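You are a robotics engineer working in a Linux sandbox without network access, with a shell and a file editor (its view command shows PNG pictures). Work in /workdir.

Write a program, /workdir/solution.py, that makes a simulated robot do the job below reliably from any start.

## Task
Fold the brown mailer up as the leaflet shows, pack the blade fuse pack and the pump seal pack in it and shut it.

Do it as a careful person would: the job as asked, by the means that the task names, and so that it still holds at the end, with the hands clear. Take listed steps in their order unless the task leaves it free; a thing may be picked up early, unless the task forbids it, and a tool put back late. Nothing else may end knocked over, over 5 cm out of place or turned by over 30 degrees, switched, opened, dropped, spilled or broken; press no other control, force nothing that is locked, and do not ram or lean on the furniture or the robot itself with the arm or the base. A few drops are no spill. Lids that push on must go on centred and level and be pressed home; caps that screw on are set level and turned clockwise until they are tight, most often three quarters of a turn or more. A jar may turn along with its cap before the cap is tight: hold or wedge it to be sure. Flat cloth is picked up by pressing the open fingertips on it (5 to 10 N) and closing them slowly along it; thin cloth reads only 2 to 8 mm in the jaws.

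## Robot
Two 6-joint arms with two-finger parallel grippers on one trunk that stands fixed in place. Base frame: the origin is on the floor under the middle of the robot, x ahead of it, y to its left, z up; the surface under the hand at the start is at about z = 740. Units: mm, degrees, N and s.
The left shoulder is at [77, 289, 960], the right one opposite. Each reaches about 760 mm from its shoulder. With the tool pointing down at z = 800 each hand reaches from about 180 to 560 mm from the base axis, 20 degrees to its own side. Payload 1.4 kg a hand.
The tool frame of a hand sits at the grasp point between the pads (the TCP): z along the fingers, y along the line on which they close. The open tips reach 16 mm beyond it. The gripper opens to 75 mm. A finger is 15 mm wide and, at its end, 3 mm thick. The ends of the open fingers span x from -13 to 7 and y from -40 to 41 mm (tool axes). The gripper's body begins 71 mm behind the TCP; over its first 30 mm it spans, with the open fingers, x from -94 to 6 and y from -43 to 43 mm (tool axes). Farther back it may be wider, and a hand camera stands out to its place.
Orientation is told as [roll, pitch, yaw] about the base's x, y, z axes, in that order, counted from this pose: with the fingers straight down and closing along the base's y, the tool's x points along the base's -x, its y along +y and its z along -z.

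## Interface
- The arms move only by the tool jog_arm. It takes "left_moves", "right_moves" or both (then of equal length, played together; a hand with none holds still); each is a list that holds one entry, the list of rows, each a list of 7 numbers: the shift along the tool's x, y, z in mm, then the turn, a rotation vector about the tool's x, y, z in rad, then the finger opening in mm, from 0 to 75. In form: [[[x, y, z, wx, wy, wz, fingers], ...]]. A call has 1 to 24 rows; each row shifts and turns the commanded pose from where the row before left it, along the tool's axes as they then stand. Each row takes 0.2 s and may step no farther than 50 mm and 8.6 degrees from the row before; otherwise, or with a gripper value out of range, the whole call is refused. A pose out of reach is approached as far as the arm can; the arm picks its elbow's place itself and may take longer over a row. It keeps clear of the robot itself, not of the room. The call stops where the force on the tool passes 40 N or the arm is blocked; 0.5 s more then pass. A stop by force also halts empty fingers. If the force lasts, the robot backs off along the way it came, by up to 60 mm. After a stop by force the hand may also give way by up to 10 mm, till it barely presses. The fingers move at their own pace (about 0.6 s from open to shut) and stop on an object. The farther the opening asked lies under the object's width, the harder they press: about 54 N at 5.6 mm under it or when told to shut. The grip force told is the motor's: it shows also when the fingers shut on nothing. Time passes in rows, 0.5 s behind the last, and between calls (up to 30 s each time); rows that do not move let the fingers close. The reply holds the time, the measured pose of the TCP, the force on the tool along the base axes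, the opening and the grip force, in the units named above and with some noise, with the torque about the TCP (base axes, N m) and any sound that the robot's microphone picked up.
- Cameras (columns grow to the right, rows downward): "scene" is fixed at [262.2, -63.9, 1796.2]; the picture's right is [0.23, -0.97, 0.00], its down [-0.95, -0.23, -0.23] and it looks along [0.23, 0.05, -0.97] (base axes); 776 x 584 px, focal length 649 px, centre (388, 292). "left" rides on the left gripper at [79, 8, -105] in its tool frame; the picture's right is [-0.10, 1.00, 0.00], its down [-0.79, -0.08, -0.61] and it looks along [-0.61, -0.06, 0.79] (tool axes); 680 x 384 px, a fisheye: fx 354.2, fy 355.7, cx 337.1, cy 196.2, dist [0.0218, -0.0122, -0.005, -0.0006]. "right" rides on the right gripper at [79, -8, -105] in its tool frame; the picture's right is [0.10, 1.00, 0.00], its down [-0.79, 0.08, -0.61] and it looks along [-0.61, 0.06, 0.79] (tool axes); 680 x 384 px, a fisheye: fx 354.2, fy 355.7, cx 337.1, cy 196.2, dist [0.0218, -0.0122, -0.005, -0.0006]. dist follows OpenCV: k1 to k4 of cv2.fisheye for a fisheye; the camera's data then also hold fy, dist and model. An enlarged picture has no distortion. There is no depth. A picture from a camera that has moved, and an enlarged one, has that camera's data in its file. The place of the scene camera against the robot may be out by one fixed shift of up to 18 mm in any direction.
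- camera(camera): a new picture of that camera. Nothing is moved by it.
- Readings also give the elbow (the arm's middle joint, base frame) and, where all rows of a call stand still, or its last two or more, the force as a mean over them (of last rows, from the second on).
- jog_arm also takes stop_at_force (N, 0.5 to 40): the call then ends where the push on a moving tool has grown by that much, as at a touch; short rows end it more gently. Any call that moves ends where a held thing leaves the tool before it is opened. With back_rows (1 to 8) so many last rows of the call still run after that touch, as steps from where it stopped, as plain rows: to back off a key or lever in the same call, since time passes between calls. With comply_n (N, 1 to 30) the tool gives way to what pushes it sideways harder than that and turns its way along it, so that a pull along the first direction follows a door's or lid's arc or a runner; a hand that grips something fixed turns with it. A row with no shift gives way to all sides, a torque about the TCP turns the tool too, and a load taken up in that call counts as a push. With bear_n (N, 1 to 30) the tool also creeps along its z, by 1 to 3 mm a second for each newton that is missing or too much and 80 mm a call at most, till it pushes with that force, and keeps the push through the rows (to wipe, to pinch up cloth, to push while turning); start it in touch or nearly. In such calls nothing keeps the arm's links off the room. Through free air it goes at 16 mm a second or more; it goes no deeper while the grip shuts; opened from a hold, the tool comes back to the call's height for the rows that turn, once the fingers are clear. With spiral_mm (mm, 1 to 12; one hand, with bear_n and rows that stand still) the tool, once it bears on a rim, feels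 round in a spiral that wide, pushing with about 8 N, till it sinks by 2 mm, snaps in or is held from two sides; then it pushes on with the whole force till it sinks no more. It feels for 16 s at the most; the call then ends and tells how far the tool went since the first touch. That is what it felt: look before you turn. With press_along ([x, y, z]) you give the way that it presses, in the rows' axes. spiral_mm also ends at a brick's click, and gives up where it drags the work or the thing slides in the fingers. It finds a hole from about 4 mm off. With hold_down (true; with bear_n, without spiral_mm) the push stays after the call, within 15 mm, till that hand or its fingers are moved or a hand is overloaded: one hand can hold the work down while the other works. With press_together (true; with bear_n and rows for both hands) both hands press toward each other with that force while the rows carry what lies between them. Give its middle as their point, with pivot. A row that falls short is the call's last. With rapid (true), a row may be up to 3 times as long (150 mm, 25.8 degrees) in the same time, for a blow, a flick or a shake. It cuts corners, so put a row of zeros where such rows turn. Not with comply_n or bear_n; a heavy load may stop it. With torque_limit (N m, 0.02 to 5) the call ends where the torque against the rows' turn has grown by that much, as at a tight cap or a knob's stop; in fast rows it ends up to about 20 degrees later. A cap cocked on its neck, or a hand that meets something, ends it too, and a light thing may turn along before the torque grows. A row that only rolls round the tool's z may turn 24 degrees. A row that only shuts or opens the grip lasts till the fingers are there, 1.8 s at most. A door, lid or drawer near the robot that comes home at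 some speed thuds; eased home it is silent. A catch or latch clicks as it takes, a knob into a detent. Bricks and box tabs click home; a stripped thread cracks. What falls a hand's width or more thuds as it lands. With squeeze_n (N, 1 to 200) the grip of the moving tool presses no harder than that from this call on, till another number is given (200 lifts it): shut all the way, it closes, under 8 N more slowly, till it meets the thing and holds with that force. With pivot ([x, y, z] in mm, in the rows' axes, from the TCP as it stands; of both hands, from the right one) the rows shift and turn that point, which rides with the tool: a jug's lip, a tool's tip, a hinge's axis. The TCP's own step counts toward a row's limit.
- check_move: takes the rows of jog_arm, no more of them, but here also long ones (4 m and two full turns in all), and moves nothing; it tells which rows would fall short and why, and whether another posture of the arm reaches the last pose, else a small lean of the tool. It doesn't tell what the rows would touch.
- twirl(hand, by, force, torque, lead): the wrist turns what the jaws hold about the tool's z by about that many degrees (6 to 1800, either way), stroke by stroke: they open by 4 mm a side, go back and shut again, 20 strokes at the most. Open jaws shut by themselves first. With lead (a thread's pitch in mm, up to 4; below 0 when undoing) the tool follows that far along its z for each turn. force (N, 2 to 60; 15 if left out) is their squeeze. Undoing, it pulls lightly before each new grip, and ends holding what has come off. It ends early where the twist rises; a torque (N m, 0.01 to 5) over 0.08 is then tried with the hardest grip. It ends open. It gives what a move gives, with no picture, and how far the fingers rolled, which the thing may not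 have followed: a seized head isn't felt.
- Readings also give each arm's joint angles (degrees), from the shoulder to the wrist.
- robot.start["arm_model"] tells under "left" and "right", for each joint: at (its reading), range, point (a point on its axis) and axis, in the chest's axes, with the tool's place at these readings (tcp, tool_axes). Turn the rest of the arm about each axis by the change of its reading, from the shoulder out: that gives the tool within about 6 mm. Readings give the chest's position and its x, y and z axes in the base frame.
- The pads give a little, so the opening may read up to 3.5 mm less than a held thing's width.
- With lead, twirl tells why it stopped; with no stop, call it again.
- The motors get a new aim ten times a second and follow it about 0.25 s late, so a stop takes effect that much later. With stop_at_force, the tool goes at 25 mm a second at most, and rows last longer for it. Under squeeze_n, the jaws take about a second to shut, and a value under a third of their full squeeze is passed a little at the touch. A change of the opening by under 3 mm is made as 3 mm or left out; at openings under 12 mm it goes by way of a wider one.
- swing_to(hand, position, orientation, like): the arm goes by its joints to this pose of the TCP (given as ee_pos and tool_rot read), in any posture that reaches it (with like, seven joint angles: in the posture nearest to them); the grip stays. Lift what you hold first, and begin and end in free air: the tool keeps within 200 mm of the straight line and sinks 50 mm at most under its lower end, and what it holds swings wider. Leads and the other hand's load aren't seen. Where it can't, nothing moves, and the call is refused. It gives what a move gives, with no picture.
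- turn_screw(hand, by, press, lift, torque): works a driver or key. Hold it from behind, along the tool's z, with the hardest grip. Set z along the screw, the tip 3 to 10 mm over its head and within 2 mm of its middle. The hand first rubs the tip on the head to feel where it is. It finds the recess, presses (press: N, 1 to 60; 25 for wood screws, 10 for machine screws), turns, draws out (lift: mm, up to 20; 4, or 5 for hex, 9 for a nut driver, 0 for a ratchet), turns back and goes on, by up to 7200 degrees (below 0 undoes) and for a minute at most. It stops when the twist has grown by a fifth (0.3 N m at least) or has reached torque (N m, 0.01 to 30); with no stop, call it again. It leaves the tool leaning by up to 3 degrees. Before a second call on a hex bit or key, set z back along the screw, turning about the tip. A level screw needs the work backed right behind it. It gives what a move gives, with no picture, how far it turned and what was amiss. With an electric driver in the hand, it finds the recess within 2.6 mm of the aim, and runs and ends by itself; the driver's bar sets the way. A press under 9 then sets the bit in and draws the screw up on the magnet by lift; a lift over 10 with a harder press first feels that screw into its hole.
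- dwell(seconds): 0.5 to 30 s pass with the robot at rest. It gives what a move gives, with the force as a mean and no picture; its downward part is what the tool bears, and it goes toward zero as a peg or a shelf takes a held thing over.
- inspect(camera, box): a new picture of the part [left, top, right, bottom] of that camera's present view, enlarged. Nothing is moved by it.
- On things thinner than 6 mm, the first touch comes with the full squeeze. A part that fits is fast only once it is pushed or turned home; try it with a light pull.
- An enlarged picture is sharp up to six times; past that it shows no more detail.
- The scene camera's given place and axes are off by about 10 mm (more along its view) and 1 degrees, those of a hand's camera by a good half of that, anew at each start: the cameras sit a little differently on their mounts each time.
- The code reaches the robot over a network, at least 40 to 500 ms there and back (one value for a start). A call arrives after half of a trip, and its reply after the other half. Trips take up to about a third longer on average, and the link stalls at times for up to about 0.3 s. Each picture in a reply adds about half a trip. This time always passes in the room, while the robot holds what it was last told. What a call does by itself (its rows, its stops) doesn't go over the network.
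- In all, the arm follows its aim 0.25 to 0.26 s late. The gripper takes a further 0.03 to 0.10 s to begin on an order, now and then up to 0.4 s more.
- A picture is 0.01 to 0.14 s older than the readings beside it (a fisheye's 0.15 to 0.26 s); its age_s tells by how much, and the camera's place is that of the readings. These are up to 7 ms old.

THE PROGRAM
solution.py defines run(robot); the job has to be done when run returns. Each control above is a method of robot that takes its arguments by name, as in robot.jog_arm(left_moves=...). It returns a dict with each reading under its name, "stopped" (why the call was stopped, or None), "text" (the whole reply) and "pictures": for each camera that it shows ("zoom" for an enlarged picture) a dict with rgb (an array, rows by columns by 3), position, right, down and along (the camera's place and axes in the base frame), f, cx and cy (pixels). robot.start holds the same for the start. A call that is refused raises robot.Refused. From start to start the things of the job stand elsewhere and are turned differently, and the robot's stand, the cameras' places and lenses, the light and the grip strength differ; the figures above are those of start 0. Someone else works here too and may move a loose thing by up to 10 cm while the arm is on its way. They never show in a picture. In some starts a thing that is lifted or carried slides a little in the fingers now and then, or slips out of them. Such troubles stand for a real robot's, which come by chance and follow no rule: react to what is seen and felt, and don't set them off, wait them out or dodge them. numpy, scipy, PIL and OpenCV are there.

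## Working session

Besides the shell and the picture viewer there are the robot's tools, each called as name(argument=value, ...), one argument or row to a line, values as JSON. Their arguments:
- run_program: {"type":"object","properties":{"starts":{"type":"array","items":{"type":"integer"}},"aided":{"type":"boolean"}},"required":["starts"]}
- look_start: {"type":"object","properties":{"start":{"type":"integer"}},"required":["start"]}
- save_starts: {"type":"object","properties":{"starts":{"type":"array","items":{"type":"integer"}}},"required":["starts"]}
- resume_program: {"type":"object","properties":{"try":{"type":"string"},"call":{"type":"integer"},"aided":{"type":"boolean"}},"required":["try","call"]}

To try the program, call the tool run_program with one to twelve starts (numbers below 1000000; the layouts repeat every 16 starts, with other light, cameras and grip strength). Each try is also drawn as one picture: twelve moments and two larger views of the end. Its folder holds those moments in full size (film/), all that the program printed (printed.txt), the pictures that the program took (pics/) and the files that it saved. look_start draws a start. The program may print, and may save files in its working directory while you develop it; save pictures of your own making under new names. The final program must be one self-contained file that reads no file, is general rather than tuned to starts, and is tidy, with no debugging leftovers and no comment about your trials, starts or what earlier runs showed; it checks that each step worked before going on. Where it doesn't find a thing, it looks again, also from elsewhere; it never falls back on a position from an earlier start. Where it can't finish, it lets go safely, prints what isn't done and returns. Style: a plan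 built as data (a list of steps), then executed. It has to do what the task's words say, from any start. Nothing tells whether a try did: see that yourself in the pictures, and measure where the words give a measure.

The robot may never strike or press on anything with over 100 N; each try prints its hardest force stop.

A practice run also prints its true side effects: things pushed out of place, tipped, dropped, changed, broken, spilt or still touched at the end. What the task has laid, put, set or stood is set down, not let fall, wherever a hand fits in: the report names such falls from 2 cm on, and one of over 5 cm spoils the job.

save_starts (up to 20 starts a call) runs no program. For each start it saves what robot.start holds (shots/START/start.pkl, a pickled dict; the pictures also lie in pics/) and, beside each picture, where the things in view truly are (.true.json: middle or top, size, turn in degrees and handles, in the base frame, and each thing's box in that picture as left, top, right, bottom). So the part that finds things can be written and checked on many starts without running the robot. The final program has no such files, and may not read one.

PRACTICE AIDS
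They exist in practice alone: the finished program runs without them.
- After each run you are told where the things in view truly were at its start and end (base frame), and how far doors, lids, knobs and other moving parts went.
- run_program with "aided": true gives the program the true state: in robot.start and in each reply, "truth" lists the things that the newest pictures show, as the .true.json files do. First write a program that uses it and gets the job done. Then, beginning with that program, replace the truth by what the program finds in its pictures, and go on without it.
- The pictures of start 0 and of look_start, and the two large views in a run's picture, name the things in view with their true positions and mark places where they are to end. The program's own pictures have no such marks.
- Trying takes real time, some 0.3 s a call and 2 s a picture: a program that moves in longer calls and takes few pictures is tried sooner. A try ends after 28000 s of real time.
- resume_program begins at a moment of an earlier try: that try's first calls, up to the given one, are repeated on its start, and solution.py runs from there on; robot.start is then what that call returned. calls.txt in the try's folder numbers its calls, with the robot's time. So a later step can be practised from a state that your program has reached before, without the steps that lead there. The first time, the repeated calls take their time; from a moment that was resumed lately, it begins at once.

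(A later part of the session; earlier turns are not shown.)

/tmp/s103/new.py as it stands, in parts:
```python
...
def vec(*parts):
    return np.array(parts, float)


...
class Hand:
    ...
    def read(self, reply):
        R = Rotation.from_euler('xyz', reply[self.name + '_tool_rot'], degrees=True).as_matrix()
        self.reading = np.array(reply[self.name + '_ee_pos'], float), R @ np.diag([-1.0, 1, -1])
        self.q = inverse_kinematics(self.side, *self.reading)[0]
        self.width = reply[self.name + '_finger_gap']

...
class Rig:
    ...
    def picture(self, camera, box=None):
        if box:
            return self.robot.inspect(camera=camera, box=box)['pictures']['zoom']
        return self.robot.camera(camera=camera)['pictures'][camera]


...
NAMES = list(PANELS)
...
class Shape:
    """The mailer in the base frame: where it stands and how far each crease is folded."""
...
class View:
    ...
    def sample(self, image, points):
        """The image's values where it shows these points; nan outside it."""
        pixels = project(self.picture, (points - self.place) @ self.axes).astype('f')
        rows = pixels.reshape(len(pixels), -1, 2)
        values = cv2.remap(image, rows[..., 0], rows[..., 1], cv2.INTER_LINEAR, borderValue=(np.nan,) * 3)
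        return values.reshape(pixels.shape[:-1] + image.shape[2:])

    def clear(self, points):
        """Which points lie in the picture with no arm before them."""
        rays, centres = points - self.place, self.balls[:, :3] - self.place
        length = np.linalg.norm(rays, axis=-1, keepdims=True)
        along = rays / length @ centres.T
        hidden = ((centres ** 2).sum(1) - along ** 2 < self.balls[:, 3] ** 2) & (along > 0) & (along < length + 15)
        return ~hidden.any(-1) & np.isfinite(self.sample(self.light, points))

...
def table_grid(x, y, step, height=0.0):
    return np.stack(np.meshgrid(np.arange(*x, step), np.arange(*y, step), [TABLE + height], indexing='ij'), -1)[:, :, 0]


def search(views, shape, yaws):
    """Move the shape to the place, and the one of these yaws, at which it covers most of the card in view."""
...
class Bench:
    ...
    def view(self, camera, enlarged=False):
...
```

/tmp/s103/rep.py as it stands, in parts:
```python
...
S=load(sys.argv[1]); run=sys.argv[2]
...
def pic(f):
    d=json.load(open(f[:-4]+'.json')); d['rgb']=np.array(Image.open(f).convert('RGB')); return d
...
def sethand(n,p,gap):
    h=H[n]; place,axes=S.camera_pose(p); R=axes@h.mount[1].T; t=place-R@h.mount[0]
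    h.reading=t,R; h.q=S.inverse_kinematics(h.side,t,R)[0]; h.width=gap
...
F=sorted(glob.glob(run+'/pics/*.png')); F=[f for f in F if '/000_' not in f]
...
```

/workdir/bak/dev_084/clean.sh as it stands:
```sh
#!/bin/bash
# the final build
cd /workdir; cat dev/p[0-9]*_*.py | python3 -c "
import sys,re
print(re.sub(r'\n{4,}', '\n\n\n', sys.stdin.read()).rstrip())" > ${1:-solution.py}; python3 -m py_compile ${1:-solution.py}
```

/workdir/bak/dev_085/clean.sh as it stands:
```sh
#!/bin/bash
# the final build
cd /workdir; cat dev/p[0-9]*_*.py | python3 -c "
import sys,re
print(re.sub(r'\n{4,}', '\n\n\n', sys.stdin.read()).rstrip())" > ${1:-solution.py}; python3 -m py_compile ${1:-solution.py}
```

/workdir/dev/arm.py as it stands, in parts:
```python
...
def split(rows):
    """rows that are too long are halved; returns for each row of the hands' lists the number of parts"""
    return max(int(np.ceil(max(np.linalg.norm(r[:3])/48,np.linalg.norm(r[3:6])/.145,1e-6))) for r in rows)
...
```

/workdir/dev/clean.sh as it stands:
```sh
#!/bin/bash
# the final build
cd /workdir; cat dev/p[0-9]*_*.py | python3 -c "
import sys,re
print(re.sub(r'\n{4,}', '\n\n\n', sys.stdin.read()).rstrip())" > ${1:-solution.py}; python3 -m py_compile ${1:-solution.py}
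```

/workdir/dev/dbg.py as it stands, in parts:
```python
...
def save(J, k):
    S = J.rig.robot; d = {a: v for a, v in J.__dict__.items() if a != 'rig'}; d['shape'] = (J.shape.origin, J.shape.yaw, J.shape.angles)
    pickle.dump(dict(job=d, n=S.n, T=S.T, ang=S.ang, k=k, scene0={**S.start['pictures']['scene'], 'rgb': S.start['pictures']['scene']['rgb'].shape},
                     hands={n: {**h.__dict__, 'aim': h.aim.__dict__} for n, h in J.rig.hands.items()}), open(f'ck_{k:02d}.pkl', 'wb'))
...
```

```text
truly, parts that move: brown mailer left front ear turns from 90 (shut) to 0 (open) degrees: -0 at the start, -10.4 to 152.6 on the way, 89.5 at the end; brown mailer right front ear turns from 90 (shut) to 0 (open) degrees: -0 at the start, -10.4 to 153.9 on the way, 89.5 at the end; brown mailer front wall turns from 90 (shut) to 0 (open) degrees: 0 at the start, -0.4 to 141.4 on the way, 89.3 at the end; brown mailer left wall top turns from 90 (shut) to 0 (open) degrees: 0 at the start, -0.3 to 99.1 on the way, 89.2 at the end; brown mailer left outer wall turns from 90 (shut) to 0 (open) degrees: -0 at the start, -0.3 to 90.4 on the way, 89.6 at the end; brown mailer left inner wall turns from 90 (shut) to 0 (open) degrees: 0 at the start, 0 to 111.8 on the way, 90.2 at the end; brown mailer right outer wall turns from 90 (shut) to 0 (open) degrees: -0 at the start, -0 to 90.4 on the way, 89.6 at the end; brown mailer right wall top turns from 90 (shut) to 0 (open) degrees: 0 at the start, -0.3 to 89.2 on the way, 87.9 at the end
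steps 0 3 3 4 6 7 8 10 9 12 11 14 13 16 15 18 19 20 22 23 24 25 25 26 27 28 29 30 31 32 33 DONE t=1169

start 39: the program ran to its end; ended at 1251 s after 650 calls; force stops 0; side effects: none; picture: runs/087_start39/film.png
truly, at the start (base frame, mm): brown mailer middle [473.0, -67.0, 741.0], turned -80.0 degrees; blade fuse pack middle [517.0, 267.0, 749.0], turned -96.0 degrees; brown mailer inside top [477.0, -67.0, 743.0], turned -80.0 degrees; pump seal pack middle [526.0, -492.0, 749.0], turned -83.0 degrees; brown mailer left front ear middle [366.0, 35.0, 741.0], turned to -0.0 degrees (shut 90.0, open 0.0); brown mailer left wall top middle [444.0, 95.0, 741.0], turned to 0.0 degrees (shut 90.0, open 0.0); brown mailer left inner wall middle [437.0, 128.0, 741.0], turned to 0.0 degrees (shut 90.0, open 0.0); brown mailer left outer wall middle [450.0, 60.0, 741.0], turned to -0.0 degrees (shut 90.0, open 0.0); brown mailer right front ear middle [410.0, -201.0, 741.0], turned to -0.0 degrees (shut 90.0, open 0.0); brown mailer front wall middle [387.0, -83.0, 741.0], turned to 0.0 degrees (shut 90.0, open 0.0); brown mailer right outer wall middle [497.0, -195.0, 741.0], turned to -0.0 degrees (shut 90.0, open 0.0); brown mailer right wall top middle [503.0, -230.0, 741.0], turned to 0.0 degrees (shut 90.0, open 0.0); brown mailer right inner wall middle [509.0, -263.0, 741.0], turned to 0.0 degrees (shut 90.0, open 0.0); brown mailer left back ear middle [537.0, 66.0, 741.0], turned to 0.0 degrees (shut 90.0, open 0.0); brown mailer right back ear middle [580.0, -170.0, 741.0], turned to 0.0 degrees (shut 90.0, open 0.0); brown mailer back wall middle [560.0, -51.0, 741.0], turned to -0.0 degrees (shut 90.0, open 0.0)
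truly, at the end (base frame, mm): brown mailer right wall top middle [394.0, -90.0, 805.0], turned to 88.5 degrees (shut 90.0, open 0.0); brown mailer left wall top middle [398.0, 100.0, 805.0], turned to 89.2 degrees (shut 90.0, open 0.0); brown mailer right outer wall middle [394.0, -94.0, 773.0], turned to 89.6 degrees (shut 90.0, open 0.0); brown mailer left outer wall middle [398.0, 103.0, 773.0], turned to 89.6 degrees (shut 90.0, open 0.0); brown mailer right inner wall middle [395.0, -87.0, 774.0], turned to 90.9 degrees (shut 90.0, open 0.0); brown mailer right lid wing middle [395.0, -81.0, 779.0], turned to 92.9 degrees (shut 90.0, open 0.0); brown mailer left inner wall middle [398.0, 96.0, 774.0], turned to 90.1 degrees (shut 90.0, open 0.0); brown mailer left lid wing middle [399.0, 91.0, 779.0], turned to 92.2 degrees (shut 90.0, open 0.0)
truly, parts that move: brown mailer left front ear turns from 90 (shut) to 0 (open) degrees: -0 at the start, -11.8 to 152.6 on the way, 89.5 at the end; brown mailer left wall top turns from 90 (shut) to 0 (open) degrees: 0 at the start, -0.3 to 98.3 on the way, 89.2 at the end; brown mailer left inner wall turns from 90 (shut) to 0 (open) degrees: 0 at the start, 0 to 106.8 on the way, 90.1 at the end; brown mailer left outer wall turns from 90 (shut) to 0 (open) degrees: -0 at the start, -0.3 to 90.4 on the way, 89.6 at the end; brown mailer right front ear turns from 90 (shut) to 0 (open) degrees: -0 at the start, -11.8 to 150.9 on the way, 89.5 at the end; brown mailer front wall turns from 90 (shut) to 0 (open) degrees: 0 at the start, -0.8 to 142 on the way, 89.2 at the end; brown mailer right outer wall turns from 90 (shut) to 0 (open) degrees: -0 at the start, -0 to 90.4 on the way, 89.6 at the end; brown mailer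 right wall top turns from 90 (shut) to 0 (open) degrees: 0 at the start, -0.3 to 89.5 on the way, 88.5 at the end
steps 0 3 3 4 6 7 8 10 9 12 11 14 13 16 15 18 19 20 22 23 24 25 25 26 27 28 29 30 31 32 33 DONE t=1251

start 55: the program ran to its end; ended at 1172 s after 642 calls; force stops 0; side effects: none; picture: runs/087_start55/film.png
truly, at the start (base frame, mm): brown mailer middle [473.0, -67.0, 741.0], turned -80.0 degrees; blade fuse pack middle [517.0, 267.0, 749.0], turned -96.0 degrees; brown mailer inside top [477.0, -67.0, 743.0], turned -80.0 degrees; pump seal pack middle [526.0, -492.0, 749.0], turned -83.0 degrees; brown mailer left front ear middle [366.0, 35.0, 741.0], turned to -0.0 degrees (shut 90.0, open 0.0); brown mailer left wall top middle [444.0, 95.0, 741.0], turned to 0.0 degrees (shut 90.0, open 0.0); brown mailer left inner wall middle [437.0, 128.0, 741.0], turned to 0.0 degrees (shut 90.0, open 0.0); brown mailer left outer wall middle [450.0, 60.0, 741.0], turned to -0.0 degrees (shut 90.0, open 0.0); brown mailer right front ear middle [410.0, -201.0, 741.0], turned to -0.0 degrees (shut 90.0, open 0.0); brown mailer front wall middle [387.0, -83.0, 741.0], turned to 0.0 degrees (shut 90.0, open 0.0); brown mailer right outer wall middle [497.0, -195.0, 741.0], turned to -0.0 degrees (shut 90.0, open 0.0); brown mailer right wall top middle [503.0, -230.0, 741.0], turned to 0.0 degrees (shut 90.0, open 0.0); brown mailer left back ear middle [537.0, 66.0, 741.0], turned to 0.0 degrees (shut 90.0, open 0.0); brown mailer right inner wall middle [509.0, -263.0, 741.0], turned to 0.0 degrees (shut 90.0, open 0.0); brown mailer back wall middle [560.0, -51.0, 741.0], turned to -0.0 degrees (shut 90.0, open 0.0);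 brown mailer right back ear middle [580.0, -170.0, 741.0], turned to 0.0 degrees (shut 90.0, open 0.0)
truly, at the end (base frame, mm): brown mailer middle [381.0, -15.0, 741.0], turned -89.0 degrees; brown mailer right wall top middle [382.0, -110.0, 805.0], turned to 88.3 degrees (shut 90.0, open 0.0); brown mailer right outer wall middle [382.0, -113.0, 773.0], turned to 89.6 degrees (shut 90.0, open 0.0); brown mailer right inner wall middle [382.0, -106.0, 774.0], turned to 91.0 degrees (shut 90.0, open 0.0); brown mailer right lid wing middle [383.0, -101.0, 779.0], turned to 92.1 degrees (shut 90.0, open 0.0); brown mailer left wall top middle [379.0, 80.0, 805.0], turned to 89.2 degrees (shut 90.0, open 0.0); brown mailer left outer wall middle [379.0, 84.0, 773.0], turned to 89.6 degrees (shut 90.0, open 0.0); brown mailer left inner wall middle [379.0, 76.0, 774.0], turned to 90.2 degrees (shut 90.0, open 0.0); brown mailer left lid wing middle [381.0, 70.0, 779.0], turned to 94.4 degrees (shut 90.0, open 0.0); brown mailer lid middle [381.0, -15.0, 802.0], turned to 91.4 degrees (shut 90.0, open 0.0); brown mailer front wall middle [324.0, -16.0, 773.0], turned to 89.4 degrees (shut 90.0, open 0.0); brown mailer tuck flap middle [327.0, -16.0, 772.0], turned to 88.2 degrees (shut 90.0, open 0.0)
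truly, parts that move: brown mailer left front ear turns from 90 (shut) to 0 (open) degrees: -0 at the start, -11.3 to 148.2 on the way, 89.5 at the end; brown mailer left wall top turns from 90 (shut) to 0 (open) degrees: 0 at the start, -0.4 to 99.3 on the way, 89.2 at the end; brown mailer left inner wall turns from 90 (shut) to 0 (open) degrees: 0 at the start, 0 to 106.4 on the way, 90.2 at the end; brown mailer left outer wall turns from 90 (shut) to 0 (open) degrees: -0 at the start, -0.3 to 90.4 on the way, 89.6 at the end; brown mailer right front ear turns from 90 (shut) to 0 (open) degrees: -0 at the start, -11.3 to 153.7 on the way, 89.5 at the end; brown mailer front wall turns from 90 (shut) to 0 (open) degrees: 0 at the start, -1.9 to 141.8 on the way, 89.4 at the end; brown mailer right outer wall turns from 90 (shut) to 0 (open) degrees: -0 at the start, -0 to 90.4 on the way, 89.6 at the end; brown mailer right wall top turns from 90 (shut) to 0 (open) degrees: 0 at the start, -0.3 to 89.4 on the way, 88.3 at the end
steps 0 3 3 4 6 7 8 10 9 12 11 14 13 16 15 18 19 20 22 23 24 25 25 26 27 28 29 30 31 32 33 DONE t=1172

start 215: the program ran to its end; ended at 1170 s after 643 calls; force stops 0; side effects: none; picture: runs/087_start215/film.png
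truly, at the start (base frame, mm): brown mailer middle [473.0, -67.0, 741.0], turned -80.0 degrees; blade fuse pack middle [517.0, 267.0, 749.0], turned -96.0 degrees; brown mailer inside top [477.0, -67.0, 743.0], turned -80.0 degrees; pump seal pack middle [526.0, -492.0, 749.0], turned -83.0 degrees; brown mailer left front ear middle [366.0, 35.0, 741.0], turned to -0.0 degrees (shut 90.0, open 0.0); brown mailer left inner wall middle [437.0, 128.0, 741.0], turned to 0.0 degrees (shut 90.0, open 0.0); brown mailer left wall top middle [444.0, 95.0, 741.0], turned to 0.0 degrees (shut 90.0, open 0.0); brown mailer left outer wall middle [450.0, 60.0, 741.0], turned to -0.0 degrees (shut 90.0, open 0.0); brown mailer front wall middle [387.0, -83.0, 741.0], turned to 0.0 degrees (shut 90.0, open 0.0); brown mailer right front ear middle [410.0, -201.0, 741.0], turned to -0.0 degrees (shut 90.0, open 0.0); brown mailer left back ear middle [537.0, 66.0, 741.0], turned to 0.0 degrees (shut 90.0, open 0.0); brown mailer right outer wall middle [497.0, -195.0, 741.0], turned to -0.0 degrees (shut 90.0, open 0.0); brown mailer back wall middle [560.0, -51.0, 741.0], turned to -0.0 degrees (shut 90.0, open 0.0); brown mailer right wall top middle [503.0, -230.0, 741.0], turned to 0.0 degrees (shut 90.0, open 0.0); brown mailer right inner wall middle [509.0, -263.0, 741.0], turned to 0.0 degrees (shut 90.0, open 0.0); brown mailer left lid wing middle [625.0, 73.0, 741.0], turned to 0.0 degrees (shut 90.0, open 0.0)
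truly, at the end (base frame, mm): brown mailer middle [390.0, 3.0, 741.0], turned -89.0 degrees; brown mailer right wall top middle [391.0, -92.0, 805.0], turned to 88.1 degrees (shut 90.0, open 0.0); brown mailer right front ear middle [359.0, -92.0, 772.0], turned to 89.5 degrees (shut 90.0, open 0.0); brown mailer left wall top middle [388.0, 99.0, 805.0], turned to 88.5 degrees (shut 90.0, open 0.0); brown mailer left front ear middle [356.0, 98.0, 772.0], turned to 89.5 degrees (shut 90.0, open 0.0); brown mailer right outer wall middle [391.0, -95.0, 773.0], turned to 89.6 degrees (shut 90.0, open 0.0); brown mailer left outer wall middle [388.0, 102.0, 773.0], turned to 89.6 degrees (shut 90.0, open 0.0); brown mailer right inner wall middle [391.0, -88.0, 774.0], turned to 91.2 degrees (shut 90.0, open 0.0); brown mailer right lid wing middle [392.0, -83.0, 779.0], turned to 91.5 degrees (shut 90.0, open 0.0); brown mailer left inner wall middle [388.0, 95.0, 774.0], turned to 90.8 degrees (shut 90.0, open 0.0); brown mailer left lid wing middle [389.0, 89.0, 779.0], turned to 93.6 degrees (shut 90.0, open 0.0)
truly, parts that move: brown mailer left front ear turns from 90 (shut) to 0 (open) degrees: -0 at the start, -11.2 to 151.8 on the way, 89.5 at the end; brown mailer left inner wall turns from 90 (shut) to 0 (open) degrees: 0 at the start, 0 to 108.3 on the way, 90.8 at the end; brown mailer left wall top turns from 90 (shut) to 0 (open) degrees: 0 at the start, -0.3 to 98.5 on the way, 88.5 at the end; brown mailer left outer wall turns from 90 (shut) to 0 (open) degrees: -0 at the start, -0.3 to 90.4 on the way, 89.6 at the end; brown mailer front wall turns from 90 (shut) to 0 (open) degrees: 0 at the start, -0.9 to 141.8 on the way, 89.2 at the end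; brown mailer right front ear turns from 90 (shut) to 0 (open) degrees: -0 at the start, -11.2 to 150 on the way, 89.5 at the end; brown mailer left back ear turns from 90 (shut) to 0 (open) degrees: 0 at the start, -8 to 146.8 on the way, 89.5 at the end; brown mailer right outer wall turns from 90 (shut) to 0 (open) degrees: -0 at the start, -0 to 90.4 on the way, 89.6 at the end
steps 0 3 3 4 6 7 8 10 9 12 11 14 13 16 15 18 19 20 22 23 24 25 25 26 27 28 29 30 31 32 33 DONE t=1170

start 212: the program ran to its end; ended at 1224 s after 655 calls; force stops 0; side effects: none; picture: runs/087_start212/film.png
truly, at the start (base frame, mm): brown mailer middle [360.0, -90.0, 741.0], turned -75.0 degrees; blade fuse pack middle [350.0, 284.0, 749.0], turned -24.0 degrees; brown mailer inside top [363.0, -89.0, 743.0], turned -75.0 degrees; pump seal pack middle [403.0, -410.0, 749.0], turned -88.0 degrees; brown mailer left wall top middle [317.0, 69.0, 741.0], turned to 0.0 degrees (shut 90.0, open 0.0); brown mailer left inner wall middle [308.0, 103.0, 741.0], turned to 0.0 degrees (shut 90.0, open 0.0); brown mailer left outer wall middle [326.0, 36.0, 741.0], turned to -0.0 degrees (shut 90.0, open 0.0); brown mailer left back ear middle [412.0, 48.0, 741.0], turned to 0.0 degrees (shut 90.0, open 0.0); brown mailer left front ear middle [245.0, 4.0, 741.0], turned to -0.0 degrees (shut 90.0, open 0.0); brown mailer right front ear middle [307.0, -228.0, 741.0], turned to -0.0 degrees (shut 90.0, open 0.0); brown mailer left lid wing middle [500.0, 62.0, 741.0], turned to 0.0 degrees (shut 90.0, open 0.0); brown mailer right outer wall middle [393.0, -215.0, 741.0], turned to -0.0 degrees (shut 90.0, open 0.0); brown mailer right wall top middle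 [402.0, -249.0, 741.0], turned to 0.0 degrees (shut 90.0, open 0.0); brown mailer back wall middle [445.0, -67.0, 741.0], turned to -0.0 degrees (shut 90.0, open 0.0); brown mailer right inner wall middle [411.0, -282.0, 741.0], turned to 0.0 degrees (shut 90.0, open 0.0); brown mailer front wall middle [275.0, -112.0, 741.0], turned to 0.0 degrees (shut 90.0, open 0.0)
truly, at the end (base frame, mm): brown mailer middle [367.0, -1.0, 741.0], turned -89.0 degrees; brown mailer left wall top middle [365.0, 94.0, 805.0], turned to 88.6 degrees (shut 90.0, open 0.0); brown mailer right wall top middle [368.0, -96.0, 805.0], turned to 88.3 degrees (shut 90.0, open 0.0); brown mailer left outer wall middle [365.0, 98.0, 773.0], turned to 89.6 degrees (shut 90.0, open 0.0); brown mailer right outer wall middle [368.0, -99.0, 773.0], turned to 89.6 degrees (shut 90.0, open 0.0); brown mailer left inner wall middle [365.0, 90.0, 774.0], turned to 90.7 degrees (shut 90.0, open 0.0); brown mailer right inner wall middle [368.0, -92.0, 774.0], turned to 91.0 degrees (shut 90.0, open 0.0); brown mailer right lid wing middle [369.0, -88.0, 779.0], turned to 89.1 degrees (shut 90.0, open 0.0); brown mailer left lid wing middle [366.0, 85.0, 779.0], turned to 92.4 degrees (shut 90.0, open 0.0)
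truly, parts that move: brown mailer left wall top turns from 90 (shut) to 0 (open) degrees: 0 at the start, -0.3 to 99.4 on the way, 88.6 at the end; brown mailer left inner wall turns from 90 (shut) to 0 (open) degrees: 0 at the start, 0 to 108.9 on the way, 90.7 at the end; brown mailer left outer wall turns from 90 (shut) to 0 (open) degrees: -0 at the start, -0.3 to 90.4 on the way, 89.6 at the end; brown mailer left back ear turns from 90 (shut) to 0 (open) degrees: 0 at the start, -8.1 to 151.6 on the way, 89.5 at the end; brown mailer left front ear turns from 90 (shut) to 0 (open) degrees: -0 at the start, -12.1 to 147.5 on the way, 89.5 at the end; brown mailer right front ear turns from 90 (shut) to 0 (open) degrees: -0 at the start, -12.1 to 155.6 on the way, 89.5 at the end; brown mailer left lid wing turns from 90 (shut) to 0 (open) degrees: 0 at the start, 0 to 154.5 on the way, 92.4 at the end; brown mailer right outer wall turns from 90 (shut) to 0 (open) degrees: -0 at the start, -0 to 90.5 on the way, 89.6 at the end
steps 0 1 3 3 4 6 6 7 8 10 9 12 11 14 13 16 15 18 19 20 22 23 24 25 26 27 28 29 30 31 32 33 DONE t=1224

start 27: the program ran to its end; ended at 1228 s after 667 calls; force stops 0; side effects: none; picture: runs/087_start27/film.png
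truly, at the start (base frame, mm): brown mailer middle [297.0, 18.0, 741.0], turned -97.0 degrees; blade fuse pack middle [356.0, 364.0, 749.0], turned -99.0 degrees; brown mailer inside top [301.0, 18.0, 743.0], turned -97.0 degrees; pump seal pack middle [293.0, -334.0, 749.0], turned -81.0 degrees; brown mailer left front ear middle [225.0, 147.0, 741.0], turned to -0.0 degrees (shut 90.0, open 0.0); brown mailer right outer wall middle [282.0, -111.0, 741.0], turned to -0.0 degrees (shut 90.0, open 0.0); brown mailer left outer wall middle [313.0, 147.0, 741.0], turned to -0.0 degrees (shut 90.0, open 0.0); brown mailer right front ear middle [197.0, -91.0, 741.0], turned to -0.0 degrees (shut 90.0, open 0.0); brown mailer right wall top middle [278.0, -146.0, 741.0], turned to 0.0 degrees (shut 90.0, open 0.0); brown mailer front wall middle [210.0, 28.0, 741.0], turned to 0.0 degrees (shut 90.0, open 0.0); brown mailer left wall top middle [317.0, 182.0, 741.0], turned to 0.0 degrees (shut 90.0, open 0.0); brown mailer right inner wall middle [274.0, -180.0, 741.0], turned to 0.0 degrees (shut 90.0, open 0.0); brown mailer right back ear middle [369.0, -111.0, 741.0], turned to 0.0 degrees (shut 90.0, open 0.0); brown mailer left inner wall middle [321.0, 216.0, 741.0], turned to 0.0 degrees (shut 90.0, open 0.0); brown mailer left back ear middle [397.0, 127.0, 741.0], turned to 0.0 degrees (shut 90.0, open 0.0); brown mailer back wall middle [385.0, 8.0, 741.0], turned to -0.0 degrees (shut 90.0, open 0.0)
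truly, at the end (base frame, mm): brown mailer middle [370.0, -6.0, 741.0], turned -94.0 degrees; brown mailer left wall top middle [376.0, 89.0, 805.0], turned to 88.7 degrees (shut 90.0, open 0.0); brown mailer right wall top middle [363.0, -101.0, 805.0], turned to 87.8 degrees (shut 90.0, open 0.0); brown mailer left outer wall middle [377.0, 92.0, 773.0], turned to 89.6 degrees (shut 90.0, open 0.0); brown mailer right outer wall middle [363.0, -104.0, 773.0], turned to 89.6 degrees (shut 90.0, open 0.0); brown mailer left lid wing middle [377.0, 79.0, 779.0], turned to 94.3 degrees (shut 90.0, open 0.0); brown mailer right inner wall middle [363.0, -97.0, 774.0], turned to 91.6 degrees (shut 90.0, open 0.0); brown mailer right lid wing middle [365.0, -91.0, 779.0], turned to 93.9 degrees (shut 90.0, open 0.0)
truly, parts that move: brown mailer left front ear turns from 90 (shut) to 0 (open) degrees: -0 at the start, -12.1 to 152.2 on the way, 89.5 at the end; brown mailer right outer wall turns from 90 (shut) to 0 (open) degrees: -0 at the start, -0 to 90.4 on the way, 89.6 at the end; brown mailer left outer wall turns from 90 (shut) to 0 (open) degrees: -0 at the start, -0.3 to 90.4 on the way, 89.6 at the end; brown mailer right front ear turns from 90 (shut) to 0 (open) degrees: -0 at the start, -12.1 to 151.4 on the way, 89.5 at the end; brown mailer right wall top turns from 90 (shut) to 0 (open) degrees: 0 at the start, -0.3 to 88.6 on the way, 87.8 at the end; brown mailer front wall turns from 90 (shut) to 0 (open) degrees: 0 at the start, 0 to 142.2 on the way, 89.2 at the end; brown mailer left wall top turns from 90 (shut) to 0 (open) degrees: 0 at the start, -0.4 to 99.3 on the way, 88.7 at the end; brown mailer right inner wall turns from 90 (shut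) to 0 (open) degrees: 0 at the start, 0 to 115.8 on the way, 91.6 at the end
steps 0 2 3 3 4 6 7 8 10 9 12 11 14 13 16 15 18 19 20 22 23 24 25 25 26 27 28 29 30 31 32 33 DONE t=1228

start 200: the program ran to its end; ended at 1215 s after 683 calls; force stops 0; side effects: none; picture: runs/087_start200/film.png
truly, at the start (base frame, mm): brown mailer middle [468.0, 72.0, 741.0], turned -58.0 degrees; blade fuse pack middle [467.0, 336.0, 749.0], turned 96.0 degrees; brown mailer inside top [472.0, 74.0, 743.0], turned -58.0 degrees; pump seal pack middle [496.0, -270.0, 749.0], turned -55.0 degrees; brown mailer left inner wall middle [364.0, 242.0, 741.0], turned to 0.0 degrees (shut 90.0, open 0.0); brown mailer left wall top middle [382.0, 213.0, 741.0], turned to 0.0 degrees (shut 90.0, open 0.0); brown mailer left outer wall middle [400.0, 183.0, 741.0], turned to -0.0 degrees (shut 90.0, open 0.0); brown mailer left front ear middle [332.0, 129.0, 741.0], turned to -0.0 degrees (shut 90.0, open 0.0); brown mailer left back ear middle [479.0, 220.0, 741.0], turned to 0.0 degrees (shut 90.0, open 0.0); brown mailer front wall middle [394.0, 26.0, 741.0], turned to 0.0 degrees (shut 90.0, open 0.0); brown mailer back wall middle [543.0, 119.0, 741.0], turned to -0.0 degrees (shut 90.0, open 0.0); brown mailer left lid wing middle [559.0, 258.0, 741.0], turned to 0.0 degrees (shut 90.0, open 0.0); brown mailer lid middle [617.0, 164.0, 741.0], turned to -0.0 degrees (shut 90.0, open 0.0); brown mailer right front ear middle [457.0, -75.0, 741.0], turned to -0.0 degrees (shut 90.0, open 0.0); brown mailer right outer wall middle [536.0, -38.0, 741.0], turned to -0.0 degrees (shut 90.0, open 0.0); brown mailer right back ear middle [605.0, 16.0,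 741.0], turned to 0.0 degrees (shut 90.0, open 0.0)
truly, at the end (base frame, mm): brown mailer middle [371.0, -2.0, 741.0], turned -92.0 degrees; brown mailer right wall top middle [368.0, -97.0, 805.0], turned to 88.5 degrees (shut 90.0, open 0.0); brown mailer left wall top middle [374.0, 93.0, 805.0], turned to 88.8 degrees (shut 90.0, open 0.0); brown mailer right front ear middle [336.0, -96.0, 772.0], turned to 89.5 degrees (shut 90.0, open 0.0); brown mailer right outer wall middle [368.0, -100.0, 773.0], turned to 89.6 degrees (shut 90.0, open 0.0); brown mailer left front ear middle [342.0, 94.0, 772.0], turned to 89.5 degrees (shut 90.0, open 0.0); brown mailer left outer wall middle [374.0, 97.0, 773.0], turned to 89.6 degrees (shut 90.0, open 0.0); brown mailer right inner wall middle [368.0, -93.0, 774.0], turned to 90.9 degrees (shut 90.0, open 0.0); brown mailer left inner wall middle [374.0, 89.0, 774.0], turned to 90.6 degrees (shut 90.0, open 0.0); brown mailer right lid wing middle [369.0, -87.0, 779.0], turned to 95.7 degrees (shut 90.0, open 0.0); brown mailer left lid wing middle [375.0, 84.0, 779.0], turned to 93.2 degrees (shut 90.0, open 0.0)
truly, parts that move: brown mailer left inner wall turns from 90 (shut) to 0 (open) degrees: 0 at the start, 0 to 109.6 on the way, 90.6 at the end; brown mailer left wall top turns from 90 (shut) to 0 (open) degrees: 0 at the start, -0.3 to 99.3 on the way, 88.8 at the end; brown mailer left outer wall turns from 90 (shut) to 0 (open) degrees: -0 at the start, -0.3 to 90.4 on the way, 89.6 at the end; brown mailer left front ear turns from 90 (shut) to 0 (open) degrees: -0 at the start, -10.9 to 151.8 on the way, 89.5 at the end; brown mailer left back ear turns from 90 (shut) to 0 (open) degrees: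 0 at the start, -7.6 to 159.4 on the way, 89.5 at the end; brown mailer front wall turns from 90 (shut) to 0 (open) degrees: 0 at the start, 0 to 141.6 on the way, 89.2 at the end; brown mailer back wall turns from 90 (shut) to 0 (open) degrees: -0 at the start, -0 to 97.4 on the way, 91.2 at the end; brown mailer left lid wing turns from 90 (shut) to 0 (open) degrees: 0 at the start, 0 to 155.9 on the way, 93.2 at the end
steps 0 2 3 3 3 4 6 7 8 10 9 12 11 14 13 16 15 18 19 20 22 23 24 25 25 26 27 28 29 30 31 32 33 DONE t=1215

start 201: the program ran to its end; ended at 1510 s after 742 calls; force stops 0; side effects: none; picture: runs/087_start201/film.png
truly, at the start (base frame, mm): brown mailer middle [486.0, 45.0, 741.0], turned -151.0 degrees; blade fuse pack middle [458.0, 309.0, 749.0], turned -114.0 degrees; brown mailer inside top [488.0, 41.0, 743.0], turned -151.0 degrees; pump seal pack middle [454.0, -340.0, 749.0], turned -109.0 degrees; brown mailer right inner wall middle [311.0, -51.0, 741.0], turned to 0.0 degrees (shut 90.0, open 0.0); brown mailer right wall top middle [341.0, -34.0, 741.0], turned to 0.0 degrees (shut 90.0, open 0.0); brown mailer right outer wall middle [372.0, -17.0, 741.0], turned to -0.0 degrees (shut 90.0, open 0.0); brown mailer right back ear middle [422.0, -89.0, 741.0], turned to 0.0 degrees (shut 90.0, open 0.0); brown mailer right front ear middle [339.0, 63.0, 741.0], turned to -0.0 degrees (shut 90.0, open 0.0); brown mailer right lid wing middle [473.0, -161.0, 741.0], turned to 0.0 degrees (shut 90.0, open 0.0); brown mailer back wall middle [528.0, -32.0, 741.0], turned to -0.0 degrees (shut 90.0, open 0.0); brown mailer front wall middle [444.0, 122.0, 741.0], turned to 0.0 degrees (shut 90.0,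 open 0.0); brown mailer lid middle [570.0, -108.0, 741.0], turned to -0.0 degrees (shut 90.0, open 0.0); brown mailer tuck flap middle [609.0, -181.0, 741.0], turned to -0.0 degrees (shut 90.0, open 0.0); brown mailer left back ear middle [633.0, 27.0, 741.0], turned to 0.0 degrees (shut 90.0, open 0.0); brown mailer left outer wall middle [600.0, 107.0, 741.0], turned to -0.0 degrees (shut 90.0, open 0.0)
truly, at the end (base frame, mm): brown mailer middle [360.0, -12.0, 741.0], turned -91.0 degrees; brown mailer right wall top middle [357.0, -107.0, 805.0], turned to 87.9 degrees (shut 90.0, open 0.0); brown mailer left wall top middle [362.0, 83.0, 805.0], turned to 89.3 degrees (shut 90.0, open 0.0); brown mailer right front ear middle [326.0, -106.0, 772.0], turned to 89.5 degrees (shut 90.0, open 0.0); brown mailer right outer wall middle [357.0, -110.0, 773.0], turned to 89.6 degrees (shut 90.0, open 0.0); brown mailer left front ear middle [330.0, 84.0, 772.0], turned to 89.5 degrees (shut 90.0, open 0.0); brown mailer left outer wall middle [362.0, 87.0, 773.0], turned to 89.6 degrees (shut 90.0, open 0.0); brown mailer right inner wall middle [358.0, -103.0, 774.0], turned to 91.4 degrees (shut 90.0, open 0.0); brown mailer right lid wing middle [359.0, -97.0, 779.0], turned to 95.4 degrees (shut 90.0, open 0.0); brown mailer left inner wall middle [362.0, 80.0, 774.0], turned to 90.1 degrees (shut 90.0, open 0.0); brown mailer left lid wing middle [363.0, 73.0, 779.0], turned to 94.9 degrees (shut 90.0, open 0.0)
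truly, parts that move: brown mailer right inner wall turns from 90 (shut) to 0 (open) degrees: 0 at the start, 0 to 113.9 on the way, 91.4 at the end; brown mailer right wall top turns from 90 (shut) to 0 (open) degrees: 0 at the start, -0.4 to 89 on the way, 87.9 at the end; brown mailer right outer wall turns from 90 (shut) to 0 (open) degrees: -0 at the start, -0 to 90.5 on the way, 89.6 at the end; brown mailer right back ear turns from 90 (shut) to 0 (open) degrees: 0 at the start, -7.8 to 150.9 on the way, 89.5 at the end; brown mailer right front ear turns from 90 (shut) to 0 (open) degrees: -0 at the start, -12.2 to 154.9 on the way, 89.5 at the end; brown mailer right lid wing turns from 90 (shut) to 0 (open) degrees: 0 at the start, 0 to 160.2 on the way, 95.4 at the end; brown mailer back wall turns from 90 (shut) to 0 (open) degrees: -0 at the start, -0 to 98.1 on the way, 91.2 at the end; brown mailer front wall turns from 90 (shut) to 0 (open) degrees: 0 at the start, -0.2 to 142.2 on the way, 89.2 at the end
steps 0 1 2 3 3 3 3 3 4 6 7 8 10 9 12 11 14 13 16 15 18 19 20 22 23 24 25 26 27 28 29 30 31 31 32 33 DONE t=1510

start 206: the program ran to its end; ended at 1162 s after 641 calls; force stops 0; side effects: none; picture: runs/087_start206/film.png
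truly, at the start (base frame, mm): brown mailer middle [311.0, -129.0, 741.0], turned -95.0 degrees; blade fuse pack middle [353.0, 301.0, 749.0], turned 80.0 degrees; brown mailer inside top [315.0, -129.0, 743.0], turned -95.0 degrees; pump seal pack middle [346.0, -446.0, 749.0], turned -57.0 degrees; brown mailer right wall top middle [297.0, -293.0, 741.0], turned to 0.0 degrees (shut 90.0, open 0.0); brown mailer right outer wall middle [300.0, -258.0, 741.0], turned to -0.0 degrees (shut 90.0, open 0.0); brown mailer right inner wall middle [295.0, -327.0, 741.0], turned to 0.0 degrees (shut 90.0, open 0.0); brown mailer right front ear middle [215.0, -241.0, 741.0], turned to -0.0 degrees (shut 90.0, open 0.0); brown mailer right back ear middle [387.0, -255.0, 741.0], turned to 0.0 degrees (shut 90.0, open 0.0); brown mailer front wall middle [224.0, -121.0, 741.0], turned to 0.0 degrees (shut 90.0, open 0.0); brown mailer back wall middle [399.0, -136.0, 741.0], turned to -0.0 degrees (shut 90.0, open 0.0); brown mailer right lid wing middle [476.0, -253.0, 741.0], turned to 0.0 degrees (shut 90.0, open 0.0); brown mailer lid middle [485.0, -143.0, 741.0], turned to -0.0 degrees (shut 90.0, open 0.0); brown mailer left inner wall middle [328.0, 70.0, 741.0], turned to 0.0 degrees (shut 90.0, open 0.0); brown mailer left front ear middle [235.0, -2.0, 741.0], turned to -0.0 degrees (shut 90.0, open 0.0); brown mailer left outer wall middle [322.0, 1.0, 741.0], turned to -0.0 degrees (shut 90.0, open 0.0)
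truly, at the end (base frame, mm): brown mailer middle [393.0, 0.0, 741.0], turned -92.0 degrees; brown mailer right wall top middle [390.0, -95.0, 805.0], turned to 88.1 degrees (shut 90.0, open 0.0); brown mailer right front ear middle [358.0, -94.0, 772.0], turned to 89.5 degrees (shut 90.0, open 0.0); brown mailer right outer wall middle [390.0, -98.0, 773.0], turned to 89.6 degrees (shut 90.0, open 0.0); brown mailer left wall top middle [396.0, 96.0, 805.0], turned to 89.3 degrees (shut 90.0, open 0.0); brown mailer left front ear middle [364.0, 97.0, 772.0], turned to 89.5 degrees (shut 90.0, open 0.0); brown mailer right inner wall middle [390.0, -91.0, 774.0], turned to 91.2 degrees (shut 90.0, open 0.0); brown mailer right lid wing middle [391.0, -86.0, 779.0], turned to 92.1 degrees (shut 90.0, open 0.0); brown mailer left outer wall middle [396.0, 99.0, 773.0], turned to 89.6 degrees (shut 90.0, open 0.0); brown mailer left inner wall middle [396.0, 92.0, 774.0], turned to 90.0 degrees (shut 90.0, open 0.0); brown mailer left lid wing middle [396.0, 85.0, 779.0], turned to 95.3 degrees (shut 90.0, open 0.0)
truly, parts that move: brown mailer right wall top turns from 90 (shut) to 0 (open) degrees: 0 at the start, -0.3 to 88.5 on the way, 88.1 at the end; brown mailer right outer wall turns from 90 (shut) to 0 (open) degrees: -0 at the start, -0 to 90.5 on the way, 89.6 at the end; brown mailer right inner wall turns from 90 (shut) to 0 (open) degrees: 0 at the start, 0 to 116 on the way, 91.2 at the end; brown mailer right front ear turns from 90 (shut) to 0 (open) degrees: -0 at the start, -10.4 to 156.9 on the way, 89.5 at the end; brown mailer right back ear turns from 90 (shut) to 0 (open) degrees: 0 at the start, -8.1 to 147.2 on the way, 89.5 at the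 end; brown mailer front wall turns from 90 (shut) to 0 (open) degrees: 0 at the start, 0 to 141.4 on the way, 89.2 at the end; brown mailer back wall turns from 90 (shut) to 0 (open) degrees: -0 at the start, -0 to 99.2 on the way, 91.2 at the end; brown mailer right lid wing turns from 90 (shut) to 0 (open) degrees: 0 at the start, 0 to 153.9 on the way, 92.1 at the end
steps 0 1 3 3 4 6 7 8 10 9 12 11 14 13 16 15 18 19 20 22 23 24 25 26 27 28 29 30 31 32 33 DONE t=1162

start 205: the program ran to its end; ended at 1212 s after 665 calls; force stops 0; side effects: none; picture: runs/087_start205/film.png
truly, at the start (base frame, mm): brown mailer middle [287.0, -42.0, 741.0], turned -86.0 degrees; blade fuse pack middle [302.0, 243.0, 749.0], turned -10.0 degrees; brown mailer inside top [291.0, -42.0, 743.0], turned -86.0 degrees; pump seal pack middle [314.0, -417.0, 749.0], turned -99.0 degrees; brown mailer left outer wall middle [278.0, 87.0, 741.0], turned to -0.0 degrees (shut 90.0, open 0.0); brown mailer left wall top middle [275.0, 122.0, 741.0], turned to 0.0 degrees (shut 90.0, open 0.0); brown mailer left front ear middle [192.0, 71.0, 741.0], turned to -0.0 degrees (shut 90.0, open 0.0); brown mailer left inner wall middle [273.0, 156.0, 741.0], turned to 0.0 degrees (shut 90.0, open 0.0); brown mailer left back ear middle [365.0, 84.0, 741.0], turned to 0.0 degrees (shut 90.0, open 0.0); brown mailer front wall middle [200.0, -49.0, 741.0], turned to 0.0 degrees (shut 90.0, open 0.0); brown mailer right inner wall middle [301.0, -241.0, 741.0], turned to 0.0 degrees (shut 90.0, open 0.0); brown mailer right wall top middle [299.0, -207.0, 741.0], turned to 0.0 degrees (shut 90.0, open 0.0); brown mailer back wall middle [375.0, -36.0, 741.0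], turned to -0.0 degrees (shut 90.0, open 0.0); brown mailer right outer wall middle [296.0, -172.0, 741.0], turned to -0.0 degrees (shut 90.0, open 0.0); brown mailer right back ear middle [382.0, -156.0, 741.0], turned to 0.0 degrees (shut 90.0, open 0.0); brown mailer right front ear middle [209.0, -168.0, 741.0], turned to -0.0 degrees (shut 90.0, open 0.0)
truly, at the end (base frame, mm): brown mailer middle [375.0, 5.0, 741.0], turned -90.0 degrees; brown mailer left wall top middle [375.0, 100.0, 805.0], turned to 88.4 degrees (shut 90.0, open 0.0); brown mailer right wall top middle [374.0, -91.0, 805.0], turned to 87.8 degrees (shut 90.0, open 0.0); brown mailer left front ear middle [344.0, 100.0, 772.0], turned to 89.5 degrees (shut 90.0, open 0.0); brown mailer left outer wall middle [375.0, 103.0, 773.0], turned to 89.6 degrees (shut 90.0, open 0.0); brown mailer right front ear middle [343.0, -90.0, 772.0], turned to 89.5 degrees (shut 90.0, open 0.0); brown mailer right outer wall middle [374.0, -94.0, 773.0], turned to 89.6 degrees (shut 90.0, open 0.0); brown mailer left inner wall middle [375.0, 96.0, 774.0], turned to 90.9 degrees (shut 90.0, open 0.0); brown mailer right inner wall middle [374.0, -87.0, 774.0], turned to 91.5 degrees (shut 90.0, open 0.0); brown mailer left lid wing middle [376.0, 89.0, 779.0], turned to 95.7 degrees (shut 90.0, open 0.0); brown mailer right lid wing middle [375.0, -81.0, 779.0], turned to 93.2 degrees (shut 90.0, open 0.0)
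truly, parts that move: brown mailer left outer wall turns from 90 (shut) to 0 (open) degrees: -0 at the start, -0.2 to 90.4 on the way, 89.6 at the end; brown mailer left wall top turns from 90 (shut) to 0 (open) degrees: 0 at the start, -0.3 to 99.2 on the way, 88.4 at the end; brown mailer left front ear turns from 90 (shut) to 0 (open) degrees: -0 at the start, -11.5 to 155.3 on the way, 89.5 at the end; brown mailer left inner wall turns from 90 (shut) to 0 (open) degrees: 0 at the start, 0 to 112.3 on the way, 90.9 at the end; brown mailer left back ear turns from 90 (shut) to 0 (open) degrees: 0 at the start, -8.1 to 160.5 on the way, 89.5 at the end; brown mailer front wall turns from 90 (shut) to 0 (open) degrees: 0 at the start, 0 to 141.9 on the way, 89.2 at the end; brown mailer right inner wall turns from 90 (shut) to 0 (open) degrees: 0 at the start, -0.1 to 112.8 on the way, 91.5 at the end; brown mailer right wall top turns from 90 (shut) to 0 (open) degrees: 0 at the start, -0.3 to 89.1 on the way, 87.8 at the end
steps 0 1 3 4 6 7 8 10 9 12 11 14 13 16 15 18 19 20 22 23 24 25 26 26 27 28 29 30 31 32 33 DONE t=1212
```

```bash
cd /workdir; grep -v '^      \.\|!!' runs/087_start103/log.txt; for r in runs/087_*; do echo $r $(grep ' cal ' $r/log.txt); done; python3 - <<'E'
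from PIL import Image
import glob
fs=sorted(glob.glob('runs/087_start103/pics/*.png'))
fs=[f for f in fs if int(f.split('/')[-1][:3])>0][:12]
W=Image.new('RGB',(510*4,300*3))
for i,f in enumerate(fs):
    im=Image.open(f); im.thumbnail((510,300)); W.paste(im,(510*(i%4),300*(i//4)))
W.save('/tmp/m.png'); print(fs)
E
```

```text
0 find the blank call 0 t=0
0 find the blank call 23 t=46
0 find the blank call 46 t=94
0 find the blank call 69 t=141
FAILED 0 find the blank call 92 | []
runs/087_start103
runs/087_start200 cal [9, 8] 0.66 cal [9, 9] 0.73
runs/087_start201 cal [9, 8] 0.58 cal [9, 9] 0.67
runs/087_start205 cal [9, 9] 0.49 cal [9, 9] 0.45
runs/087_start206 cal [8, 9] 0.53 cal [9, 9] 0.56
runs/087_start212 cal [9, 9] 0.58 cal [9, 9] 0.57
runs/087_start215 cal [8, 9] 0.68 cal [9, 9] 0.74
runs/087_start23 cal [8, 9] 0.70 cal [9, 9] 0.78
runs/087_start27 cal [9, 9] 0.61 cal [9, 9] 0.61
runs/087_start39 cal [8, 9] 0.72 cal [9, 9] 0.77
runs/087_start55 cal [8, 9] 0.74 cal [9, 9] 0.78
runs/087_start7 cal [8, 9] 0.71 cal [9, 9] 0.85
['runs/087_start103/pics/004_left.png', 'runs/087_start103/pics/005_right.png', 'runs/087_start103/pics/008_scene.png', 'runs/087_start103/pics/009_zoom.png', 'runs/087_start103/pics/011_left.png', 'runs/087_start103/pics/014_left.png', 'runs/087_start103/pics/016_left.png', 'runs/087_start103/pics/019_left.png', 'runs/087_start103/pics/021_left.png', 'runs/087_start103/pics/024_left.png', 'runs/087_start103/pics/027_left.png', 'runs/087_start103/pics/029_left.png']
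```

View /tmp/m.png

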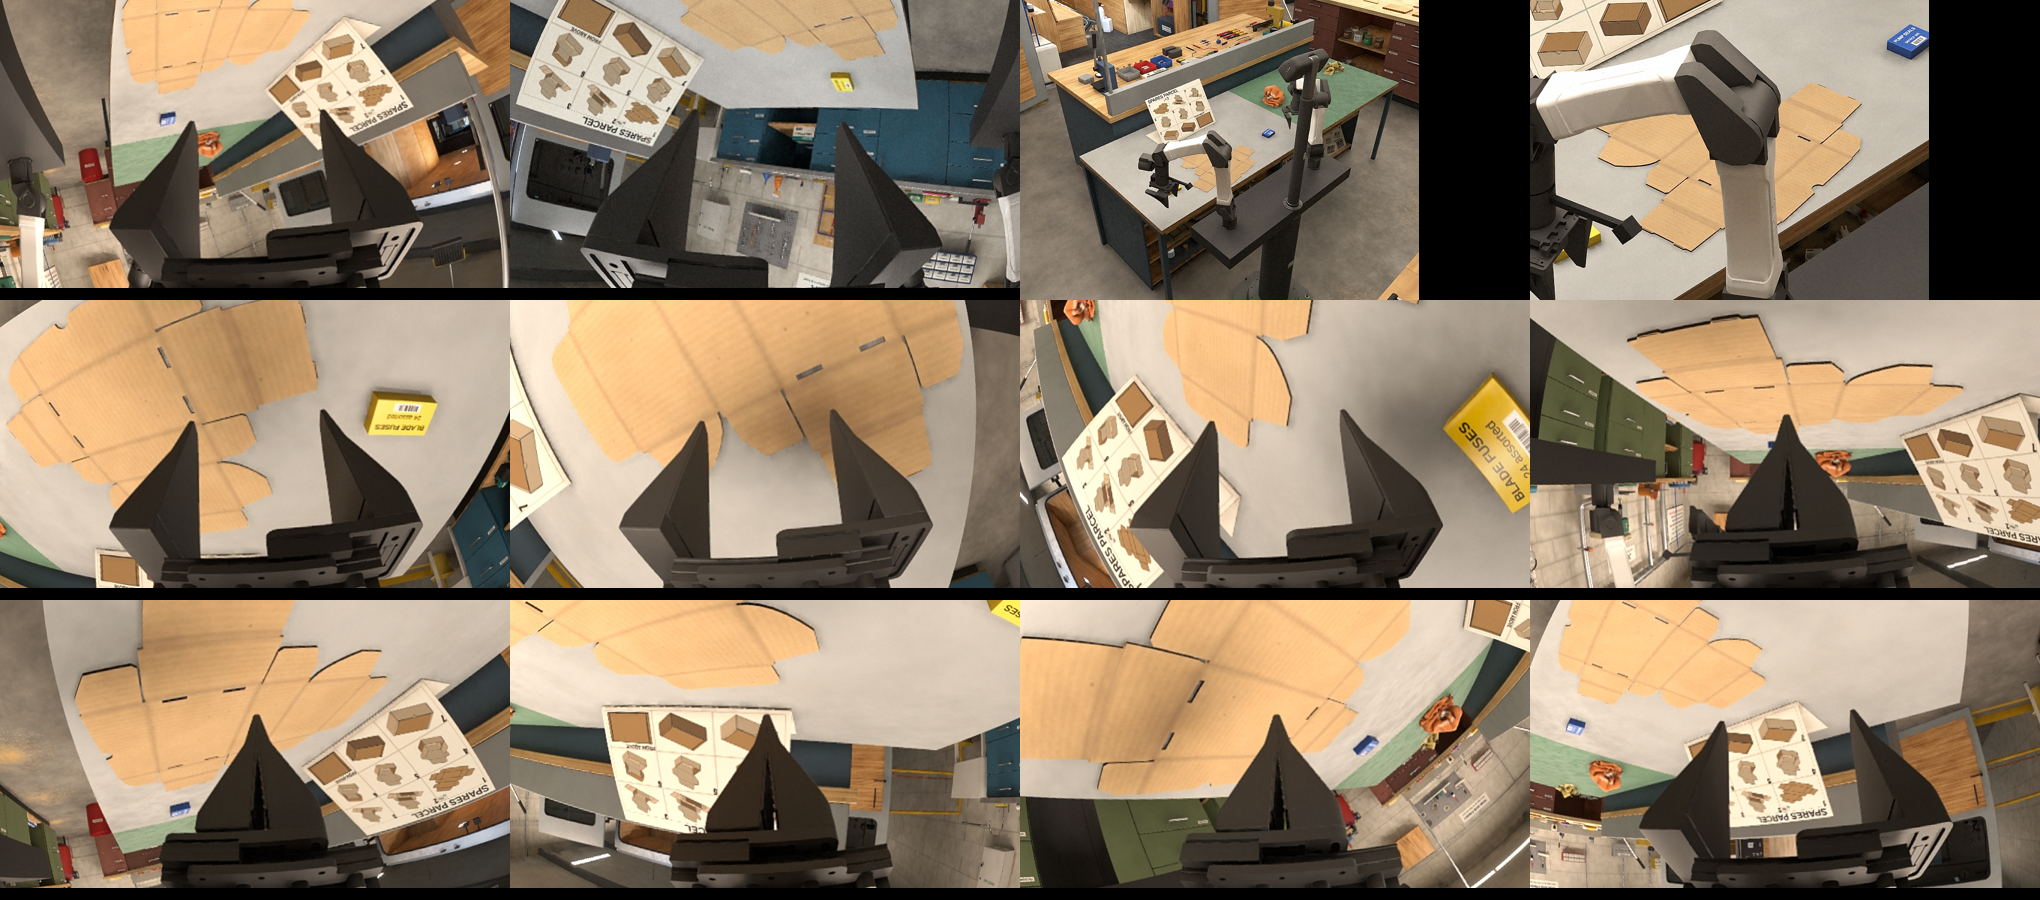

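```bash
cd /workdir && dev/clean.sh /tmp/s103/new.py && cat > /tmp/s103/rep2.py <<'E'
exec(open('/tmp/s103/rep.py').read().split('P=[pic')[0])
P=[pic(f) for f in F[:13]]
sethand('left',P[0],75); sethand('right',P[1],75)
V=[view(P[0],'left'),view(P[1],'right')]
sh=S.Shape(S.vec(400,0,S.TABLE),-90,dict.fromkeys(S.NAMES[1:],0.0))
for vs in (V,V[:1],V[1:]):
    s=S.search(vs,sh,np.arange(-180,180,4)); print(s.origin,s.yaw)
grid=S.table_grid((-150,1000),(-750,750),2.5)
rows=[]
for v,px in zip(V,((250,50),(350,30))):
    print('rgb',v.picture['rgb'][px[1],px[0]],'hsv',v.hsv[px[1],px[0]])
    card=np.nan_to_num((2*v.sample(v.card,grid)-1)*v.clear(grid))
    a=np.uint8(127+127*card)[::-1,::-1]; a=np.dstack([a]*3).copy()
    t=S.Shape(S.vec(473,-67,740),-80,sh.angles)
    for p in t.points: cv2.circle(a,(int((750-p[1])/2.5),int((1000-p[0])/2.5)),1,(255,0,0),-1)
    im=cv2.resize(v.picture['rgb'],(600,400))
    rows.append(np.vstack([im,a]))
Image.fromarray(np.hstack(rows)).save('/tmp/m.png')
E
python3 /tmp/s103/rep2.py /tmp/s103/new.py runs/087_start103
```

```text
[505.   5. 740.] 148
[420. -15. 740.] -72
[ 440. -125.  740.] -76
rgb [255 206 142] hsv [ 37.2373       0.32849607 238.02036   ]
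rgb [215 177 133] hsv [ 32.58466      0.34103525 212.85019   ]
```

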